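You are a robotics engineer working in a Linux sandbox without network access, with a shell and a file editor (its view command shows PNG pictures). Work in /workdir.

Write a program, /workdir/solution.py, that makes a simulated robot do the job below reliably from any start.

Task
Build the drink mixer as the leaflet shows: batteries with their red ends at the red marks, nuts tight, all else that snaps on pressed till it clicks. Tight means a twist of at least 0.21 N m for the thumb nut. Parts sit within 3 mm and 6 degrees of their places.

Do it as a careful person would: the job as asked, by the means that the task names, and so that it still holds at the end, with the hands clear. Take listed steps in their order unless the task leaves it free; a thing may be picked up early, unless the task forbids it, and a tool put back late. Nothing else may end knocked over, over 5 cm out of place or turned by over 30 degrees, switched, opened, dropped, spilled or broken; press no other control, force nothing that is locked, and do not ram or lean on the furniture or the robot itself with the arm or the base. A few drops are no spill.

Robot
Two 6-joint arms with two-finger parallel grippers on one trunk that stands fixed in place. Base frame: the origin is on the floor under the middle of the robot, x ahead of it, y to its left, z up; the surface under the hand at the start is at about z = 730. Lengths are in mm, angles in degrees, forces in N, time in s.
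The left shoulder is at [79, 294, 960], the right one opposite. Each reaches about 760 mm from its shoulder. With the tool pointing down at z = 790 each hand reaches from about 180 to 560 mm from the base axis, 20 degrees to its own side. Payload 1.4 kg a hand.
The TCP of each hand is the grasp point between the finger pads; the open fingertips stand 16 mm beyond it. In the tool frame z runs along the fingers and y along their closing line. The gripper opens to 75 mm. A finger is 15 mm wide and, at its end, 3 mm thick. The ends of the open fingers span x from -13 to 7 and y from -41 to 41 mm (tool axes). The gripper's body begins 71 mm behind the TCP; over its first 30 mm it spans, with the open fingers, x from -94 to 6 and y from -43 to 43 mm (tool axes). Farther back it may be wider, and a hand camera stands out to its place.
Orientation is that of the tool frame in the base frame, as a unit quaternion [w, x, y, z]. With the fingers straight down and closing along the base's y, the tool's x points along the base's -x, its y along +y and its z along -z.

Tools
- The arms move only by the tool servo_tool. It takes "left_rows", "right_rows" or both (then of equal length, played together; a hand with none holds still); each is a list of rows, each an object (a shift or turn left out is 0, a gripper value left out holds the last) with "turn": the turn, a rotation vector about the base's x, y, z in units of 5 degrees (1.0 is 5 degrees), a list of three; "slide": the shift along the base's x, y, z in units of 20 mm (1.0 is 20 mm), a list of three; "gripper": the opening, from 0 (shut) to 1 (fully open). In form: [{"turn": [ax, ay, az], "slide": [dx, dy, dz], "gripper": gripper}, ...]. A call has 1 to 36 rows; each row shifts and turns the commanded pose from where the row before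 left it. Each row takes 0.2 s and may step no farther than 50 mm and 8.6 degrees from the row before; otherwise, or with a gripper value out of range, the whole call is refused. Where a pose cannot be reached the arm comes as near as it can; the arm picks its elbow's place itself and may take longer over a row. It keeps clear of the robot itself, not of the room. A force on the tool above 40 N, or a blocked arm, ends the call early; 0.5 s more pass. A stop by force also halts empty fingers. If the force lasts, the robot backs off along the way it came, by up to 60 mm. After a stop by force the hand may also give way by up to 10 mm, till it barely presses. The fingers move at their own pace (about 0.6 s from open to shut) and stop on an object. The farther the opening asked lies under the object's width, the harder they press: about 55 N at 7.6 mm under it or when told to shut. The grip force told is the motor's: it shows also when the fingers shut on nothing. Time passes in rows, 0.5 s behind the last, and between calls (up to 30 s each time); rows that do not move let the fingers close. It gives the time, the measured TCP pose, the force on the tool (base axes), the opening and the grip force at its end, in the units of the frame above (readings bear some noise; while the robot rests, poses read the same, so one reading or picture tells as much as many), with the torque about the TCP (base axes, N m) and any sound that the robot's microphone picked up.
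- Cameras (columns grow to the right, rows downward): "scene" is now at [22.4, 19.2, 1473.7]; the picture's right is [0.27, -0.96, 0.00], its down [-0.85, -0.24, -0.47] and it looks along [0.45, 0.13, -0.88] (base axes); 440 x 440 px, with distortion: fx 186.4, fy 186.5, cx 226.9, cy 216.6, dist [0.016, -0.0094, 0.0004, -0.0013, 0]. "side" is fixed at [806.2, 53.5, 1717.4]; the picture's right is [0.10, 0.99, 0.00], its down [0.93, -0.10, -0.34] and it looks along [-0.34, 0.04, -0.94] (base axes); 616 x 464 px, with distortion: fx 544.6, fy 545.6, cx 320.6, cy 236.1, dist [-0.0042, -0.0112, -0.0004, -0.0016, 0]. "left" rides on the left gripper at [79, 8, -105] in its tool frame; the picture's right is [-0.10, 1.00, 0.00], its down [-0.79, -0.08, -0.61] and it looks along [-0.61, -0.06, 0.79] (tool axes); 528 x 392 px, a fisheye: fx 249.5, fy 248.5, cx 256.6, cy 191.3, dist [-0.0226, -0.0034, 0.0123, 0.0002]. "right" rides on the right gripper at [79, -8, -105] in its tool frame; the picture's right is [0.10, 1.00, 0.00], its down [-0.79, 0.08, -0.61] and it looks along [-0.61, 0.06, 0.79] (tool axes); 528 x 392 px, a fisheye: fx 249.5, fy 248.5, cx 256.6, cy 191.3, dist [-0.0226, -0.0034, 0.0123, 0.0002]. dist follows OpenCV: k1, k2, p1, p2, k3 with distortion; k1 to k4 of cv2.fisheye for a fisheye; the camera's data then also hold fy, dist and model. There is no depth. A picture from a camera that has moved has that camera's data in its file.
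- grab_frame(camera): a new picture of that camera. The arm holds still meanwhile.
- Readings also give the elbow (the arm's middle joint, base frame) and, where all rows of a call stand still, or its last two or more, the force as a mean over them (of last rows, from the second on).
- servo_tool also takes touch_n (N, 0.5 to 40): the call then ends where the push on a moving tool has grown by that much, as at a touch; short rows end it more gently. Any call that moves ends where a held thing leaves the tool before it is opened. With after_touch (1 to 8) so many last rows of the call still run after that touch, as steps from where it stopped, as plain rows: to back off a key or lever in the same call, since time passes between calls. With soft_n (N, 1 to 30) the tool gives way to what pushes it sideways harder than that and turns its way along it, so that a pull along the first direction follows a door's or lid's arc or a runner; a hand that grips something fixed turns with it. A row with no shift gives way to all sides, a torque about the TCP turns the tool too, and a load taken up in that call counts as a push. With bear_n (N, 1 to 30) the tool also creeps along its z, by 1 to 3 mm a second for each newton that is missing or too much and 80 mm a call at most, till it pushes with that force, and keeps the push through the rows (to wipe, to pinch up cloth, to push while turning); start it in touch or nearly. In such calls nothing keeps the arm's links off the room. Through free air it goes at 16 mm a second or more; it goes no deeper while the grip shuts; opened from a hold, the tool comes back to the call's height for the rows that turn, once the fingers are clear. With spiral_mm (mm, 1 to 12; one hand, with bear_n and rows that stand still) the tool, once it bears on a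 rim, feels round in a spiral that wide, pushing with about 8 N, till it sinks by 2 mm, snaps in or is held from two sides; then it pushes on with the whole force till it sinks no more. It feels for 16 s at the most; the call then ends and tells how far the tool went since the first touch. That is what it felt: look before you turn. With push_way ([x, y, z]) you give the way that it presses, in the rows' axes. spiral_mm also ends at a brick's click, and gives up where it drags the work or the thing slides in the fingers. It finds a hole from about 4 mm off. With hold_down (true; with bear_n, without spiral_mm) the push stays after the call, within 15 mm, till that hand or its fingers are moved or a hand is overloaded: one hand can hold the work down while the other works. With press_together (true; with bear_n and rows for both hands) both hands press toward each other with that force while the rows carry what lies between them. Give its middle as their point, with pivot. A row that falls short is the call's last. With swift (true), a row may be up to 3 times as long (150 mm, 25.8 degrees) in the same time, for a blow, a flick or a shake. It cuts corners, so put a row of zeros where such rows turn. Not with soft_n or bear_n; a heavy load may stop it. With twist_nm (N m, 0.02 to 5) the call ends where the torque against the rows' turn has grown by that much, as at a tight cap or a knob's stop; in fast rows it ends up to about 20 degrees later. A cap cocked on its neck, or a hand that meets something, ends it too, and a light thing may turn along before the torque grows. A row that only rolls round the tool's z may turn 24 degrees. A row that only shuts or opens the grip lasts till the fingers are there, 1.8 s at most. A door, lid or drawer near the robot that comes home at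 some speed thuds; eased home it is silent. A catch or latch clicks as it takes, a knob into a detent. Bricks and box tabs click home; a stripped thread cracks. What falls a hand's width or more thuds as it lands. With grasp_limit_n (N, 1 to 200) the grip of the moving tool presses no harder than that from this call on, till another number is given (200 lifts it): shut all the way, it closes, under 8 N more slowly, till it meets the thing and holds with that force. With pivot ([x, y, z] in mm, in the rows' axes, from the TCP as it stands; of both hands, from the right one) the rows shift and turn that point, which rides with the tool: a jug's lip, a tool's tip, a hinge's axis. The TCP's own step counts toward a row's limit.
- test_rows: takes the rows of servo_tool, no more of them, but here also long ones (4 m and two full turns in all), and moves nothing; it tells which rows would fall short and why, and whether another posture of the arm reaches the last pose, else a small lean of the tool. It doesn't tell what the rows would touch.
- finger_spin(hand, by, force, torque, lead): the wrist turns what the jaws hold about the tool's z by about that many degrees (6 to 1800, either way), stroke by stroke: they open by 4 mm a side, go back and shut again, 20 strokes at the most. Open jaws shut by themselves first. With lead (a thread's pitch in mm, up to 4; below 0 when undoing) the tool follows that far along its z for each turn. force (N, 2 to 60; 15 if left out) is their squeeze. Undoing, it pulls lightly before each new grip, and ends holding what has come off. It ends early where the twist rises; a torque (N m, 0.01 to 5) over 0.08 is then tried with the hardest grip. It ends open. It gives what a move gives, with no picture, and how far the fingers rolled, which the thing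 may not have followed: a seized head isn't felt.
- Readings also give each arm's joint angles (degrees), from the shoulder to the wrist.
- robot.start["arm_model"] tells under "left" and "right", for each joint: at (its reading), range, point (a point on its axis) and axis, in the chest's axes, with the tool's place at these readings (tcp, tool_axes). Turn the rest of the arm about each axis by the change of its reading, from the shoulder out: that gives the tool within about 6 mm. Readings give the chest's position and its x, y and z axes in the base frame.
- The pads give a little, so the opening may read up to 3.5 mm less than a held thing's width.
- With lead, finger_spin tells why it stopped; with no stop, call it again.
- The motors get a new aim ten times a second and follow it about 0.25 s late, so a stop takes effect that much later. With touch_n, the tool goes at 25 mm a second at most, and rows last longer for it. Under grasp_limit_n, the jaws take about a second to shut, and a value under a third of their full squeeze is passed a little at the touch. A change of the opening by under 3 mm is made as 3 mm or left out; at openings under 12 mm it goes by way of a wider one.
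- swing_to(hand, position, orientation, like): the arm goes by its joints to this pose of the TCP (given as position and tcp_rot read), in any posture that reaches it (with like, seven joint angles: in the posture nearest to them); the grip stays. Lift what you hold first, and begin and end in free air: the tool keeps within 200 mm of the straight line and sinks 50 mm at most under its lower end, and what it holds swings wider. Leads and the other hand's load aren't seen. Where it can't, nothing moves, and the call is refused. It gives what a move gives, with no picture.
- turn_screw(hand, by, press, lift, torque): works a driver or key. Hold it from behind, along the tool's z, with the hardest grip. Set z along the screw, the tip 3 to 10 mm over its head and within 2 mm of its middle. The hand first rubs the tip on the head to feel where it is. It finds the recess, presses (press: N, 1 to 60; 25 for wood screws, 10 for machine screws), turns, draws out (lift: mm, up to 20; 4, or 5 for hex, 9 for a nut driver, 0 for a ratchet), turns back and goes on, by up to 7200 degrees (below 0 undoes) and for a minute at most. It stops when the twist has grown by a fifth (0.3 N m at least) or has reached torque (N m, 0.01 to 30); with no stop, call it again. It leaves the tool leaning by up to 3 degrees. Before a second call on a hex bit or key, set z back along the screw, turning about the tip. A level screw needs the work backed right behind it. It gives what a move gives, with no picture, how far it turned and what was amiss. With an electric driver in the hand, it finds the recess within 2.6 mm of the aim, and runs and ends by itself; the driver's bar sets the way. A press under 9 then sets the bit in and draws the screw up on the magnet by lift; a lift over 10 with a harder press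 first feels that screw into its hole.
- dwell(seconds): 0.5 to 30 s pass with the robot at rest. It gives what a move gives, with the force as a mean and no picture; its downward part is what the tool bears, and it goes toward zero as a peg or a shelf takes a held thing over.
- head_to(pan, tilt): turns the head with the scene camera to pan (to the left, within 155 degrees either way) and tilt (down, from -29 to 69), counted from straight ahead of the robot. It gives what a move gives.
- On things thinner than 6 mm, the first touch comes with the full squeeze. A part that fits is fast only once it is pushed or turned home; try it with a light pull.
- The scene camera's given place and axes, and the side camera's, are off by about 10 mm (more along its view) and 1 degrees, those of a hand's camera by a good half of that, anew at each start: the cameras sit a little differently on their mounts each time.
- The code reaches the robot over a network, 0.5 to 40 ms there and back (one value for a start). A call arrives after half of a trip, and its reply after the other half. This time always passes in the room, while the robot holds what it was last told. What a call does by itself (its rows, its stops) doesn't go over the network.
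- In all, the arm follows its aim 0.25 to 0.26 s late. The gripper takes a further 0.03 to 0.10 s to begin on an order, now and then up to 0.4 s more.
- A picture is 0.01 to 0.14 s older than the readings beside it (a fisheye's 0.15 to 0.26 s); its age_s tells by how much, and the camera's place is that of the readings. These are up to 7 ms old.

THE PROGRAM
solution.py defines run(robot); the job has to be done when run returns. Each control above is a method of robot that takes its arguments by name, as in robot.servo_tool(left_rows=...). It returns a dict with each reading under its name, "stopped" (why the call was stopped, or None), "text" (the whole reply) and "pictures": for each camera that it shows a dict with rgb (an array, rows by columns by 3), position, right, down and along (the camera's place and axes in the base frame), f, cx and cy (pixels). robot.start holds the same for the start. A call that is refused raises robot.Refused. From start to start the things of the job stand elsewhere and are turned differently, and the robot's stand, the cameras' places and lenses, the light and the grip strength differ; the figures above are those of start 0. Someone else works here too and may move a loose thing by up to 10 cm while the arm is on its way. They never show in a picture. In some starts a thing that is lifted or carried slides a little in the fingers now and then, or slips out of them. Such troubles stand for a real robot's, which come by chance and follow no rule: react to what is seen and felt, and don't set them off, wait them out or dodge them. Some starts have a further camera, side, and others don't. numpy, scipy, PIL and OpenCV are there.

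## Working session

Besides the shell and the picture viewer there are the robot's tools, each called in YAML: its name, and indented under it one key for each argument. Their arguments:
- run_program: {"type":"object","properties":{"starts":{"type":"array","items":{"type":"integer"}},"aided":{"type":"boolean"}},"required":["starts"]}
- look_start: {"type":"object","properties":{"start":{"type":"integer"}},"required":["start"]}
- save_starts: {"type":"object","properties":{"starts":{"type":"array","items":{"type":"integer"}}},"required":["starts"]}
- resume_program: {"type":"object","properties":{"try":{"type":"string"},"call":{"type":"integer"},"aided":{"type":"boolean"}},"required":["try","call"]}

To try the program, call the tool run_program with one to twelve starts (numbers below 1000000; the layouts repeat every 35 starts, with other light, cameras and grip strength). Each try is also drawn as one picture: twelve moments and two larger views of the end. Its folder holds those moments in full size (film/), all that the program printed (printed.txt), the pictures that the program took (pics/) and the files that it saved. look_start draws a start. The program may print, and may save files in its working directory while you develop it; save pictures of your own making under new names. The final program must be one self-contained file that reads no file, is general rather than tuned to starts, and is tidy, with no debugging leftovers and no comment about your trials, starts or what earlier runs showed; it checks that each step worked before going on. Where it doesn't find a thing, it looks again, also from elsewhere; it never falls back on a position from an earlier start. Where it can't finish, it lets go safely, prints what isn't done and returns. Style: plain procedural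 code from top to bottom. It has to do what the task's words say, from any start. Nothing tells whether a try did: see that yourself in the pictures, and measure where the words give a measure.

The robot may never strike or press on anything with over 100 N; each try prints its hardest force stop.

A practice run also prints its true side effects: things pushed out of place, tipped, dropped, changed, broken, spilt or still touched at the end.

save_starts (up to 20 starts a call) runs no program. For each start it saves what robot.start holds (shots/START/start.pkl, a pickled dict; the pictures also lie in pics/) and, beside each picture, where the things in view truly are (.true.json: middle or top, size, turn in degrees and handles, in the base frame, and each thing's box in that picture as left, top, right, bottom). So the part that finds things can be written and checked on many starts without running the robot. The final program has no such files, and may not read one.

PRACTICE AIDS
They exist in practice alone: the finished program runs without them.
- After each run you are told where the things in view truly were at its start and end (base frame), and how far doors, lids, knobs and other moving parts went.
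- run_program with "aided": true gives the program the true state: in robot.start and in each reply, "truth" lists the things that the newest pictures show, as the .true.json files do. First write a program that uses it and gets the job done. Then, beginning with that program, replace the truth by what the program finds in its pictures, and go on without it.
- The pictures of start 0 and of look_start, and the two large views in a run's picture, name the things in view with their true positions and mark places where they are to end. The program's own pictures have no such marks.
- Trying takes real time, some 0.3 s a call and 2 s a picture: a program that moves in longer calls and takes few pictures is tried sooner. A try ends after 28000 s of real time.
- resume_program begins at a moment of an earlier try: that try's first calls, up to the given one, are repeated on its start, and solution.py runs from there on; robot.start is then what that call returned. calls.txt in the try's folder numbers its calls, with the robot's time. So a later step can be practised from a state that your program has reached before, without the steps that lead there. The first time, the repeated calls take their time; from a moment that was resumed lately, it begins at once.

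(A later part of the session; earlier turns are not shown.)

run_program:
  starts: [0,1,2,3,4,5,6,7,8,9,10,11]

```text
start 0: the program ran to its end; ended at 75 s after 54 calls; force stops 0; side effects: none; picture: runs/026_start0/film.png
truly, at the start (base frame, mm): mixer base middle [625.0, 100.0, 815.0], turned 92.0 degrees; drip dish middle [648.0, 399.0, 736.0], turned 178.0 degrees; steel beaker middle [649.0, 299.0, 775.0], turned -89.0 degrees; motor bridge middle [746.0, -124.0, 736.0], turned 83.0 degrees; post sleeve middle [525.0, -197.0, 795.0], turned -90.0 degrees; buffer ring middle [423.0, 442.0, 734.0], turned 5.0 degrees; post sleeve middle [575.0, -197.0, 795.0], turned -90.0 degrees; buffer ring middle [518.0, 232.0, 734.0], turned -134.0 degrees; whisk middle [494.0, 23.0, 786.0], turned 77.0 degrees; mixer battery middle [332.0, 343.0, 737.0], turned 65.0 degrees; mixer battery middle [537.0, 368.0, 737.0], turned -14.0 degrees; mixer battery middle [433.0, 182.0, 737.0], turned 76.0 degrees; mixer battery middle [405.0, 291.0, 737.0], turned 164.0 degrees; thumb nut middle [365.0, -61.0, 737.0], turned 114.0 degrees; thumb nut middle [393.0, -122.0, 737.0], turned 105.0 degrees; battery cover middle [530.0, 413.0, 740.0], turned -90.0 degrees
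truly, at the end (base frame, mm): mixer base middle [625.0, 100.0, 815.0], turned 92.0 degrees; drip dish middle [648.0, 399.0, 736.0], turned 178.0 degrees; steel beaker middle [649.0, 299.0, 775.0], turned -89.0 degrees; motor bridge middle [746.0, -124.0, 736.0], turned 83.0 degrees; post sleeve middle [525.0, -197.0, 795.0], turned -90.0 degrees; buffer ring middle [423.0, 442.0, 734.0], turned 5.0 degrees; post sleeve middle [575.0, -197.0, 795.0], turned -90.0 degrees; buffer ring middle [518.0, 232.0, 734.0], turned -134.0 degrees; whisk middle [494.0, 23.0, 786.0], turned 77.0 degrees; mixer battery middle [332.0, 343.0, 737.0], turned 65.0 degrees; mixer battery middle [537.0, 368.0, 737.0], turned -14.0 degrees; mixer battery middle [433.0, 182.0, 737.0], turned 76.0 degrees; mixer battery middle [405.0, 291.0, 737.0], turned 164.0 degrees; thumb nut middle [365.0, -61.0, 737.0], turned 114.0 degrees; thumb nut middle [393.0, -122.0, 737.0], turned 105.0 degrees; battery cover middle [530.0, 413.0, 740.0], turned -90.0 degrees
stopped for a look

start 1: the program ran to its end; ended at 73 s after 54 calls; force stops 0; side effects: none; picture: runs/026_start1/film.png
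truly, at the start (base frame, mm): mixer base middle [507.0, -32.0, 815.0], turned -91.0 degrees; drip dish middle [597.0, 276.0, 736.0], turned -105.0 degrees; steel beaker middle [584.0, 176.0, 775.0], turned -86.0 degrees; motor bridge middle [345.0, -202.0, 736.0], turned 89.0 degrees; post sleeve middle [425.0, -347.0, 795.0], turned -90.0 degrees; buffer ring middle [515.0, -216.0, 734.0], turned -10.0 degrees; post sleeve middle [475.0, -347.0, 795.0], turned -90.0 degrees; buffer ring middle [379.0, -102.0, 734.0], turned 131.0 degrees; whisk middle [571.0, -279.0, 786.0], turned 15.0 degrees; mixer battery middle [328.0, 243.0, 737.0], turned 154.0 degrees; mixer battery middle [424.0, 251.0, 737.0], turned 178.0 degrees; mixer battery middle [367.0, 311.0, 737.0], turned -175.0 degrees; mixer battery middle [294.0, 166.0, 737.0], turned 106.0 degrees; thumb nut middle [225.0, -261.0, 737.0], turned 112.0 degrees; thumb nut middle [456.0, -287.0, 737.0], turned -65.0 degrees; battery cover middle [287.0, 37.0, 740.0], turned 26.0 degrees
truly, at the end (base frame, mm): mixer base middle [507.0, -32.0, 815.0], turned -91.0 degrees; drip dish middle [597.0, 276.0, 736.0], turned -105.0 degrees; steel beaker middle [584.0, 176.0, 775.0], turned -86.0 degrees; motor bridge middle [345.0, -202.0, 736.0], turned 89.0 degrees; post sleeve middle [425.0, -347.0, 795.0], turned -90.0 degrees; buffer ring middle [515.0, -216.0, 734.0], turned -10.0 degrees; post sleeve middle [475.0, -347.0, 795.0], turned -90.0 degrees; buffer ring middle [379.0, -102.0, 734.0], turned 131.0 degrees; whisk middle [571.0, -279.0, 786.0], turned 15.0 degrees; mixer battery middle [328.0, 243.0, 737.0], turned 154.0 degrees; mixer battery middle [424.0, 251.0, 737.0], turned 178.0 degrees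; mixer battery middle [367.0, 311.0, 737.0], turned -175.0 degrees; mixer battery middle [294.0, 166.0, 737.0], turned 106.0 degrees; thumb nut middle [225.0, -261.0, 737.0], turned 112.0 degrees; thumb nut middle [456.0, -287.0, 737.0], turned -65.0 degrees; battery cover middle [287.0, 37.0, 740.0], turned 26.0 degrees
stopped for a look

start 2: the program ran to its end; ended at 74 s after 54 calls; force stops 0; side effects: none; picture: runs/026_start2/film.png
truly, at the start (base frame, mm): mixer base middle [496.0, -7.0, 815.0], turned -86.0 degrees; drip dish middle [569.0, 269.0, 736.0], turned 79.0 degrees; steel beaker middle [557.0, 173.0, 775.0], turned -90.0 degrees; motor bridge middle [263.0, -169.0, 736.0], turned -170.0 degrees; post sleeve middle [425.0, -347.0, 795.0], turned -90.0 degrees; buffer ring middle [336.0, 77.0, 734.0], turned 124.0 degrees; post sleeve middle [475.0, -347.0, 795.0], turned -90.0 degrees; buffer ring middle [382.0, -53.0, 734.0], turned 85.0 degrees; whisk middle [394.0, -194.0, 786.0], turned -14.0 degrees; mixer battery middle [247.0, 225.0, 737.0], turned -126.0 degrees; mixer battery middle [214.0, 32.0, 737.0], turned 16.0 degrees; mixer battery middle [271.0, -33.0, 737.0], turned 19.0 degrees; mixer battery middle [297.0, 139.0, 737.0], turned -133.0 degrees; thumb nut middle [309.0, -357.0, 737.0], turned -34.0 degrees; thumb nut middle [558.0, -204.0, 737.0], turned -5.0 degrees; battery cover middle [424.0, 290.0, 740.0], turned -93.0 degrees
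truly, at the end (base frame, mm): mixer base middle [496.0, -7.0, 815.0], turned -86.0 degrees; drip dish middle [569.0, 269.0, 736.0], turned 79.0 degrees; steel beaker middle [557.0, 173.0, 775.0], turned -90.0 degrees; motor bridge middle [263.0, -169.0, 736.0], turned -170.0 degrees; post sleeve middle [425.0, -347.0, 795.0], turned -90.0 degrees; buffer ring middle [336.0, 77.0, 734.0], turned 124.0 degrees; post sleeve middle [475.0, -347.0, 795.0], turned -90.0 degrees; buffer ring middle [382.0, -53.0, 734.0], turned 85.0 degrees; whisk middle [394.0, -194.0, 786.0], turned -14.0 degrees; mixer battery middle [247.0, 225.0, 737.0], turned -126.0 degrees; mixer battery middle [214.0, 32.0, 737.0], turned 16.0 degrees; mixer battery middle [271.0, -33.0, 737.0], turned 19.0 degrees; mixer battery middle [297.0, 139.0, 737.0], turned -133.0 degrees; thumb nut middle [309.0, -357.0, 737.0], turned -34.0 degrees; thumb nut middle [558.0, -204.0, 737.0], turned -5.0 degrees; battery cover middle [424.0, 290.0, 740.0], turned -93.0 degrees
stopped for a look

start 3: the program ran to its end; ended at 74 s after 54 calls; force stops 0; side effects: none; picture: runs/026_start3/film.png
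truly, at the start (base frame, mm): mixer base middle [513.0, -65.0, 815.0], turned 94.0 degrees; drip dish middle [653.0, 219.0, 736.0], turned -21.0 degrees; steel beaker middle [561.0, 140.0, 775.0], turned -80.0 degrees; motor bridge middle [396.0, -259.0, 736.0], turned -180.0 degrees; post sleeve middle [425.0, -397.0, 795.0], turned -90.0 degrees; buffer ring middle [349.0, -100.0, 734.0], turned 13.0 degrees; post sleeve middle [475.0, -397.0, 795.0], turned -90.0 degrees; buffer ring middle [241.0, -142.0, 734.0], turned -98.0 degrees; whisk middle [188.0, -225.0, 786.0], turned -180.0 degrees; mixer battery middle [243.0, 86.0, 737.0], turned -114.0 degrees; mixer battery middle [348.0, 91.0, 737.0], turned -55.0 degrees; mixer battery middle [379.0, -15.0, 737.0], turned 175.0 degrees; mixer battery middle [548.0, 241.0, 737.0], turned 176.0 degrees; thumb nut middle [415.0, -325.0, 737.0], turned -72.0 degrees; thumb nut middle [499.0, -258.0, 737.0], turned 172.0 degrees; battery cover middle [427.0, 192.0, 740.0], turned -79.0 degrees
truly, at the end (base frame, mm): mixer base middle [513.0, -65.0, 815.0], turned 94.0 degrees; drip dish middle [653.0, 219.0, 736.0], turned -21.0 degrees; steel beaker middle [561.0, 140.0, 775.0], turned -80.0 degrees; motor bridge middle [396.0, -259.0, 736.0], turned -180.0 degrees; post sleeve middle [425.0, -397.0, 795.0], turned -90.0 degrees; buffer ring middle [349.0, -100.0, 734.0], turned 13.0 degrees; post sleeve middle [475.0, -397.0, 795.0], turned -90.0 degrees; buffer ring middle [241.0, -142.0, 734.0], turned -98.0 degrees; whisk middle [188.0, -225.0, 786.0], turned -180.0 degrees; mixer battery middle [243.0, 86.0, 737.0], turned -114.0 degrees; mixer battery middle [348.0, 91.0, 737.0], turned -55.0 degrees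; mixer battery middle [379.0, -15.0, 737.0], turned 175.0 degrees; mixer battery middle [548.0, 241.0, 737.0], turned 176.0 degrees; thumb nut middle [415.0, -325.0, 737.0], turned -72.0 degrees; thumb nut middle [499.0, -258.0, 737.0], turned 172.0 degrees; battery cover middle [427.0, 192.0, 740.0], turned -79.0 degrees
stopped for a look

start 4: the program ran to its end; ended at 73 s after 54 calls; force stops 0; side effects: none; picture: runs/026_start4/film.png
truly, at the start (base frame, mm): mixer base middle [590.0, 28.0, 815.0], turned -90.0 degrees; drip dish middle [780.0, 316.0, 736.0], turned 46.0 degrees; steel beaker middle [675.0, 221.0, 775.0], turned -98.0 degrees; motor bridge middle [531.0, -163.0, 736.0], turned 10.0 degrees; post sleeve middle [525.0, -297.0, 795.0], turned -90.0 degrees; buffer ring middle [420.0, -28.0, 734.0], turned -178.0 degrees; post sleeve middle [575.0, -297.0, 795.0], turned -90.0 degrees; buffer ring middle [415.0, -279.0, 734.0], turned 11.0 degrees; whisk middle [347.0, -207.0, 786.0], turned 167.0 degrees; mixer battery middle [381.0, 133.0, 737.0], turned -47.0 degrees; mixer battery middle [382.0, 259.0, 737.0], turned 164.0 degrees; mixer battery middle [468.0, -44.0, 737.0], turned 83.0 degrees; mixer battery middle [476.0, 169.0, 739.0], turned -117.0 degrees; thumb nut middle [306.0, -90.0, 737.0], turned 177.0 degrees; thumb nut middle [631.0, -208.0, 737.0], turned 4.0 degrees; battery cover middle [567.0, 317.0, 740.0], turned 10.0 degrees
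truly, at the end (base frame, mm): mixer base middle [590.0, 28.0, 815.0], turned -90.0 degrees; drip dish middle [780.0, 316.0, 736.0], turned 46.0 degrees; steel beaker middle [675.0, 221.0, 775.0], turned -98.0 degrees; motor bridge middle [531.0, -163.0, 736.0], turned 10.0 degrees; post sleeve middle [525.0, -297.0, 795.0], turned -90.0 degrees; buffer ring middle [420.0, -28.0, 734.0], turned -178.0 degrees; post sleeve middle [575.0, -297.0, 795.0], turned -90.0 degrees; buffer ring middle [415.0, -279.0, 734.0], turned 11.0 degrees; whisk middle [347.0, -207.0, 786.0], turned 167.0 degrees; mixer battery middle [381.0, 133.0, 737.0], turned -47.0 degrees; mixer battery middle [382.0, 259.0, 737.0], turned 164.0 degrees; mixer battery middle [468.0, -44.0, 737.0], turned 83.0 degrees; mixer battery middle [476.0, 169.0, 739.0], turned -117.0 degrees; thumb nut middle [306.0, -90.0, 737.0], turned 177.0 degrees; thumb nut middle [631.0, -208.0, 737.0], turned 4.0 degrees; battery cover middle [567.0, 317.0, 740.0], turned 10.0 degrees
stopped for a look

start 5: the program ran to its end; ended at 74 s after 54 calls; force stops 0; side effects: none; picture: runs/026_start5/film.png
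truly, at the start (base frame, mm): mixer base middle [595.0, 35.0, 815.0], turned -96.0 degrees; drip dish middle [760.0, 266.0, 736.0], turned -73.0 degrees; steel beaker middle [657.0, 223.0, 775.0], turned -90.0 degrees; motor bridge middle [488.0, -157.0, 736.0], turned -11.0 degrees; post sleeve middle [525.0, -297.0, 795.0], turned -90.0 degrees; buffer ring middle [695.0, -226.0, 734.0], turned 27.0 degrees; post sleeve middle [575.0, -297.0, 795.0], turned -90.0 degrees; buffer ring middle [429.0, -10.0, 734.0], turned -103.0 degrees; whisk middle [519.0, -230.0, 786.0], turned -65.0 degrees; mixer battery middle [386.0, -23.0, 737.0], turned -93.0 degrees; mixer battery middle [391.0, 189.0, 737.0], turned 100.0 degrees; mixer battery middle [462.0, 55.0, 737.0], turned 57.0 degrees; mixer battery middle [449.0, 148.0, 737.0], turned 30.0 degrees; thumb nut middle [347.0, -191.0, 737.0], turned -168.0 degrees; thumb nut middle [580.0, -238.0, 737.0], turned 87.0 degrees; battery cover middle [545.0, 301.0, 740.0], turned -98.0 degrees
truly, at the end (base frame, mm): mixer base middle [595.0, 35.0, 815.0], turned -96.0 degrees; drip dish middle [760.0, 266.0, 736.0], turned -73.0 degrees; steel beaker middle [657.0, 223.0, 775.0], turned -90.0 degrees; motor bridge middle [488.0, -157.0, 736.0], turned -11.0 degrees; post sleeve middle [525.0, -297.0, 795.0], turned -90.0 degrees; buffer ring middle [695.0, -226.0, 734.0], turned 27.0 degrees; post sleeve middle [575.0, -297.0, 795.0], turned -90.0 degrees; buffer ring middle [429.0, -10.0, 734.0], turned -103.0 degrees; whisk middle [519.0, -230.0, 786.0], turned -65.0 degrees; mixer battery middle [386.0, -23.0, 737.0], turned -93.0 degrees; mixer battery middle [391.0, 189.0, 737.0], turned 100.0 degrees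; mixer battery middle [462.0, 55.0, 737.0], turned 57.0 degrees; mixer battery middle [449.0, 148.0, 737.0], turned 30.0 degrees; thumb nut middle [347.0, -191.0, 737.0], turned -168.0 degrees; thumb nut middle [580.0, -238.0, 737.0], turned 87.0 degrees; battery cover middle [545.0, 301.0, 740.0], turned -98.0 degrees
stopped for a look

start 6: the program ran to its end; ended at 72 s after 54 calls; force stops 0; side effects: none; picture: runs/026_start6/film.png
truly, at the start (base frame, mm): mixer base middle [555.0, -115.0, 815.0], turned -92.0 degrees; drip dish middle [621.0, 187.0, 736.0], turned -90.0 degrees; steel beaker middle [607.0, 75.0, 775.0], turned -32.0 degrees; motor bridge middle [477.0, -303.0, 736.0], turned 3.0 degrees; post sleeve middle [475.0, -447.0, 795.0], turned -90.0 degrees; buffer ring middle [442.0, -19.0, 734.0], turned 125.0 degrees; post sleeve middle [525.0, -447.0, 795.0], turned -90.0 degrees; buffer ring middle [428.0, -115.0, 734.0], turned 149.0 degrees; whisk middle [300.0, -211.0, 786.0], turned -71.0 degrees; mixer battery middle [272.0, 16.0, 737.0], turned 167.0 degrees; mixer battery middle [373.0, -81.0, 737.0], turned 106.0 degrees; mixer battery middle [709.0, 181.0, 737.0], turned -113.0 degrees; mixer battery middle [430.0, -208.0, 737.0], turned -104.0 degrees; thumb nut middle [284.0, -398.0, 737.0], turned 81.0 degrees; thumb nut middle [491.0, -364.0, 737.0], turned -97.0 degrees; battery cover middle [329.0, 161.0, 740.0], turned -94.0 degrees
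truly, at the end (base frame, mm): mixer base middle [555.0, -115.0, 815.0], turned -92.0 degrees; drip dish middle [621.0, 187.0, 736.0], turned -90.0 degrees; steel beaker middle [607.0, 75.0, 775.0], turned -32.0 degrees; motor bridge middle [477.0, -303.0, 736.0], turned 3.0 degrees; post sleeve middle [475.0, -447.0, 795.0], turned -90.0 degrees; buffer ring middle [442.0, -19.0, 734.0], turned 125.0 degrees; post sleeve middle [525.0, -447.0, 795.0], turned -90.0 degrees; buffer ring middle [428.0, -115.0, 734.0], turned 149.0 degrees; whisk middle [300.0, -211.0, 786.0], turned -71.0 degrees; mixer battery middle [272.0, 16.0, 737.0], turned 167.0 degrees; mixer battery middle [373.0, -81.0, 737.0], turned 106.0 degrees; mixer battery middle [709.0, 181.0, 737.0], turned -113.0 degrees; mixer battery middle [430.0, -208.0, 737.0], turned -104.0 degrees; thumb nut middle [284.0, -398.0, 737.0], turned 81.0 degrees; thumb nut middle [491.0, -364.0, 737.0], turned -97.0 degrees; battery cover middle [329.0, 161.0, 740.0], turned -94.0 degrees
stopped for a look

start 7: the program ran to its end; ended at 73 s after 54 calls; force stops 0; side effects: none; picture: runs/026_start7/film.png
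truly, at the start (base frame, mm): mixer base middle [485.0, 46.0, 815.0], turned 88.0 degrees; drip dish middle [539.0, 397.0, 736.0], turned -102.0 degrees; steel beaker middle [653.0, 425.0, 775.0], turned 27.0 degrees; motor bridge middle [299.0, -29.0, 736.0], turned -160.0 degrees; post sleeve middle [425.0, -197.0, 795.0], turned -90.0 degrees; buffer ring middle [370.0, 156.0, 734.0], turned -78.0 degrees; post sleeve middle [475.0, -197.0, 795.0], turned -90.0 degrees; buffer ring middle [601.0, 154.0, 734.0], turned 79.0 degrees; whisk middle [472.0, -147.0, 786.0], turned 83.0 degrees; mixer battery middle [517.0, 215.0, 737.0], turned 21.0 degrees; mixer battery middle [351.0, 211.0, 737.0], turned -85.0 degrees; mixer battery middle [557.0, 305.0, 737.0], turned -152.0 degrees; mixer battery middle [285.0, 186.0, 737.0], turned 23.0 degrees; thumb nut middle [284.0, -206.0, 737.0], turned 65.0 degrees; thumb nut middle [414.0, -150.0, 737.0], turned -138.0 degrees; battery cover middle [417.0, 435.0, 740.0], turned 99.0 degrees
truly, at the end (base frame, mm): mixer base middle [485.0, 46.0, 815.0], turned 88.0 degrees; drip dish middle [539.0, 397.0, 736.0], turned -102.0 degrees; steel beaker middle [653.0, 425.0, 775.0], turned 27.0 degrees; motor bridge middle [299.0, -29.0, 736.0], turned -160.0 degrees; post sleeve middle [425.0, -197.0, 795.0], turned -90.0 degrees; buffer ring middle [370.0, 156.0, 734.0], turned -78.0 degrees; post sleeve middle [475.0, -197.0, 795.0], turned -90.0 degrees; buffer ring middle [601.0, 154.0, 734.0], turned 79.0 degrees; whisk middle [472.0, -147.0, 786.0], turned 83.0 degrees; mixer battery middle [517.0, 215.0, 737.0], turned 21.0 degrees; mixer battery middle [351.0, 211.0, 737.0], turned -85.0 degrees; mixer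 battery middle [557.0, 305.0, 737.0], turned -152.0 degrees; mixer battery middle [285.0, 186.0, 737.0], turned 23.0 degrees; thumb nut middle [284.0, -206.0, 737.0], turned 65.0 degrees; thumb nut middle [414.0, -150.0, 737.0], turned -138.0 degrees; battery cover middle [417.0, 435.0, 740.0], turned 99.0 degrees
stopped for a look

start 8: the program ran to its end; ended at 73 s after 54 calls; force stops 0; side effects: none; picture: runs/026_start8/film.png
truly, at the start (base frame, mm): mixer base middle [506.0, 96.0, 815.0], turned -100.0 degrees; drip dish middle [562.0, 420.0, 736.0], turned -73.0 degrees; steel beaker middle [604.0, 301.0, 775.0], turned 164.0 degrees; motor bridge middle [228.0, 2.0, 736.0], turned -39.0 degrees; post sleeve middle [425.0, -197.0, 795.0], turned -90.0 degrees; buffer ring middle [275.0, -151.0, 734.0], turned 141.0 degrees; post sleeve middle [475.0, -197.0, 795.0], turned -90.0 degrees; buffer ring middle [345.0, 40.0, 734.0], turned -151.0 degrees; whisk middle [373.0, 123.0, 786.0], turned 167.0 degrees; mixer battery middle [264.0, 182.0, 737.0], turned 27.0 degrees; mixer battery middle [419.0, 318.0, 741.0], turned 90.0 degrees; mixer battery middle [712.0, 439.0, 737.0], turned -132.0 degrees; mixer battery middle [361.0, 218.0, 737.0], turned 88.0 degrees; thumb nut middle [362.0, -224.0, 737.0], turned -103.0 degrees; thumb nut middle [429.0, -84.0, 737.0], turned -134.0 degrees; battery cover middle [388.0, 432.0, 740.0], turned -105.0 degrees
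truly, at the end (base frame, mm): mixer base middle [506.0, 96.0, 815.0], turned -100.0 degrees; drip dish middle [562.0, 420.0, 736.0], turned -73.0 degrees; steel beaker middle [604.0, 301.0, 775.0], turned 164.0 degrees; motor bridge middle [228.0, 2.0, 736.0], turned -39.0 degrees; post sleeve middle [425.0, -197.0, 795.0], turned -90.0 degrees; buffer ring middle [275.0, -151.0, 734.0], turned 141.0 degrees; post sleeve middle [475.0, -197.0, 795.0], turned -90.0 degrees; buffer ring middle [345.0, 40.0, 734.0], turned -151.0 degrees; whisk middle [373.0, 123.0, 786.0], turned 167.0 degrees; mixer battery middle [264.0, 182.0, 737.0], turned 27.0 degrees; mixer battery middle [419.0, 318.0, 741.0], turned 90.0 degrees; mixer battery middle [712.0, 439.0, 737.0], turned -132.0 degrees; mixer battery middle [361.0, 218.0, 737.0], turned 88.0 degrees; thumb nut middle [362.0, -224.0, 737.0], turned -103.0 degrees; thumb nut middle [429.0, -84.0, 737.0], turned -134.0 degrees; battery cover middle [388.0, 432.0, 740.0], turned -105.0 degrees
stopped for a look

start 9: the program ran to its end; ended at 73 s after 54 calls; force stops 0; side effects: none; picture: runs/026_start9/film.png
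truly, at the start (base frame, mm): mixer base middle [480.0, -105.0, 815.0], turned -82.0 degrees; drip dish middle [547.0, 230.0, 736.0], turned -89.0 degrees; steel beaker middle [689.0, 214.0, 775.0], turned 160.0 degrees; motor bridge middle [241.0, -262.0, 736.0], turned -3.0 degrees; post sleeve middle [425.0, -397.0, 795.0], turned -90.0 degrees; buffer ring middle [310.0, -68.0, 734.0], turned 99.0 degrees; post sleeve middle [475.0, -397.0, 795.0], turned -90.0 degrees; buffer ring middle [708.0, -340.0, 734.0], turned 150.0 degrees; whisk middle [628.0, -387.0, 786.0], turned 36.0 degrees; mixer battery middle [429.0, 36.0, 737.0], turned -151.0 degrees; mixer battery middle [262.0, -10.0, 737.0], turned 127.0 degrees; mixer battery middle [348.0, 119.0, 737.0], turned 83.0 degrees; mixer battery middle [575.0, 91.0, 737.0], turned -9.0 degrees; thumb nut middle [348.0, -356.0, 737.0], turned -34.0 degrees; thumb nut middle [511.0, -279.0, 737.0], turned -5.0 degrees; battery cover middle [314.0, 226.0, 740.0], turned 87.0 degrees
truly, at the end (base frame, mm): mixer base middle [480.0, -105.0, 815.0], turned -82.0 degrees; drip dish middle [547.0, 230.0, 736.0], turned -89.0 degrees; steel beaker middle [689.0, 214.0, 775.0], turned 160.0 degrees; motor bridge middle [241.0, -262.0, 736.0], turned -3.0 degrees; post sleeve middle [425.0, -397.0, 795.0], turned -90.0 degrees; buffer ring middle [310.0, -68.0, 734.0], turned 99.0 degrees; post sleeve middle [475.0, -397.0, 795.0], turned -90.0 degrees; buffer ring middle [708.0, -340.0, 734.0], turned 150.0 degrees; whisk middle [628.0, -387.0, 786.0], turned 36.0 degrees; mixer battery middle [429.0, 36.0, 737.0], turned -151.0 degrees; mixer battery middle [262.0, -10.0, 737.0], turned 127.0 degrees; mixer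 battery middle [348.0, 119.0, 737.0], turned 83.0 degrees; mixer battery middle [575.0, 91.0, 737.0], turned -9.0 degrees; thumb nut middle [348.0, -356.0, 737.0], turned -34.0 degrees; thumb nut middle [511.0, -279.0, 737.0], turned -5.0 degrees; battery cover middle [314.0, 226.0, 740.0], turned 87.0 degrees
stopped for a look

start 10: the program ran to its end; ended at 72 s after 54 calls; force stops 0; side effects: none; picture: runs/026_start10/film.png
truly, at the start (base frame, mm): mixer base middle [556.0, 62.0, 815.0], turned -81.0 degrees; drip dish middle [709.0, 364.0, 736.0], turned 153.0 degrees; steel beaker middle [342.0, 358.0, 775.0], turned -161.0 degrees; motor bridge middle [372.0, -229.0, 736.0], turned -176.0 degrees; post sleeve middle [475.0, -247.0, 795.0], turned -90.0 degrees; buffer ring middle [372.0, 0.0, 734.0], turned 170.0 degrees; post sleeve middle [525.0, -247.0, 795.0], turned -90.0 degrees; buffer ring middle [598.0, -154.0, 734.0], turned -79.0 degrees; whisk middle [691.0, -247.0, 786.0], turned -144.0 degrees; mixer battery middle [488.0, 398.0, 737.0], turned -55.0 degrees; mixer battery middle [326.0, 76.0, 737.0], turned -77.0 degrees; mixer battery middle [424.0, -28.0, 737.0], turned -122.0 degrees; mixer battery middle [533.0, 268.0, 741.0], turned -90.0 degrees; thumb nut middle [325.0, -101.0, 737.0], turned 54.0 degrees; thumb nut middle [446.0, -127.0, 737.0], turned -5.0 degrees; battery cover middle [310.0, 225.0, 740.0], turned 95.0 degrees
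truly, at the end (base frame, mm): mixer base middle [556.0, 62.0, 815.0], turned -81.0 degrees; drip dish middle [709.0, 364.0, 736.0], turned 153.0 degrees; steel beaker middle [342.0, 358.0, 775.0], turned -161.0 degrees; motor bridge middle [372.0, -229.0, 736.0], turned -176.0 degrees; post sleeve middle [475.0, -247.0, 795.0], turned -90.0 degrees; buffer ring middle [372.0, 0.0, 734.0], turned 170.0 degrees; post sleeve middle [525.0, -247.0, 795.0], turned -90.0 degrees; buffer ring middle [598.0, -154.0, 734.0], turned -79.0 degrees; whisk middle [691.0, -247.0, 786.0], turned -144.0 degrees; mixer battery middle [488.0, 398.0, 737.0], turned -55.0 degrees; mixer battery middle [326.0, 76.0, 737.0], turned -77.0 degrees; mixer battery middle [424.0, -28.0, 737.0], turned -122.0 degrees; mixer battery middle [533.0, 268.0, 741.0], turned -90.0 degrees; thumb nut middle [325.0, -101.0, 737.0], turned 54.0 degrees; thumb nut middle [446.0, -127.0, 737.0], turned -5.0 degrees; battery cover middle [310.0, 225.0, 740.0], turned 95.0 degrees
stopped for a look

start 11: the program ran to its end; ended at 74 s after 54 calls; force stops 0; side effects: none; picture: runs/026_start11/film.png
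truly, at the start (base frame, mm): mixer base middle [520.0, 15.0, 815.0], turned -85.0 degrees; drip dish middle [653.0, 334.0, 736.0], turned 0.0 degrees; steel beaker middle [576.0, 209.0, 775.0], turned -120.0 degrees; motor bridge middle [310.0, -168.0, 736.0], turned -91.0 degrees; post sleeve middle [425.0, -297.0, 795.0], turned -90.0 degrees; buffer ring middle [516.0, -166.0, 734.0], turned 99.0 degrees; post sleeve middle [475.0, -297.0, 795.0], turned -90.0 degrees; buffer ring middle [402.0, -155.0, 734.0], turned 34.0 degrees; whisk middle [636.0, -329.0, 786.0], turned -143.0 degrees; mixer battery middle [295.0, 115.0, 737.0], turned 123.0 degrees; mixer battery middle [269.0, 186.0, 737.0], turned -3.0 degrees; mixer battery middle [293.0, -53.0, 737.0], turned 16.0 degrees; mixer battery middle [578.0, 302.0, 737.0], turned -118.0 degrees; thumb nut middle [400.0, -102.0, 737.0], turned 157.0 degrees; thumb nut middle [404.0, -204.0, 737.0], turned -144.0 degrees; battery cover middle [403.0, 303.0, 740.0], turned -80.0 degrees
truly, at the end (base frame, mm): mixer base middle [520.0, 15.0, 815.0], turned -85.0 degrees; drip dish middle [653.0, 334.0, 736.0], turned 0.0 degrees; steel beaker middle [576.0, 209.0, 775.0], turned -120.0 degrees; motor bridge middle [310.0, -168.0, 736.0], turned -91.0 degrees; post sleeve middle [425.0, -297.0, 795.0], turned -90.0 degrees; buffer ring middle [516.0, -166.0, 734.0], turned 99.0 degrees; post sleeve middle [475.0, -297.0, 795.0], turned -90.0 degrees; buffer ring middle [402.0, -155.0, 734.0], turned 34.0 degrees; whisk middle [636.0, -329.0, 786.0], turned -143.0 degrees; mixer battery middle [295.0, 115.0, 737.0], turned 123.0 degrees; mixer battery middle [269.0, 186.0, 737.0], turned -3.0 degrees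; mixer battery middle [293.0, -53.0, 737.0], turned 16.0 degrees; mixer battery middle [578.0, 302.0, 737.0], turned -118.0 degrees; thumb nut middle [400.0, -102.0, 737.0], turned 157.0 degrees; thumb nut middle [404.0, -204.0, 737.0], turned -144.0 degrees; battery cover middle [403.0, 303.0, 740.0], turned -80.0 degrees
stopped for a look
```

```bash
cd /workdir; ls runs | tail -14
```

```text
025_start13
025_start2
026_start0
026_start1
026_start10
026_start11
026_start2
026_start3
026_start4
026_start5
026_start6
026_start7
026_start8
026_start9
```

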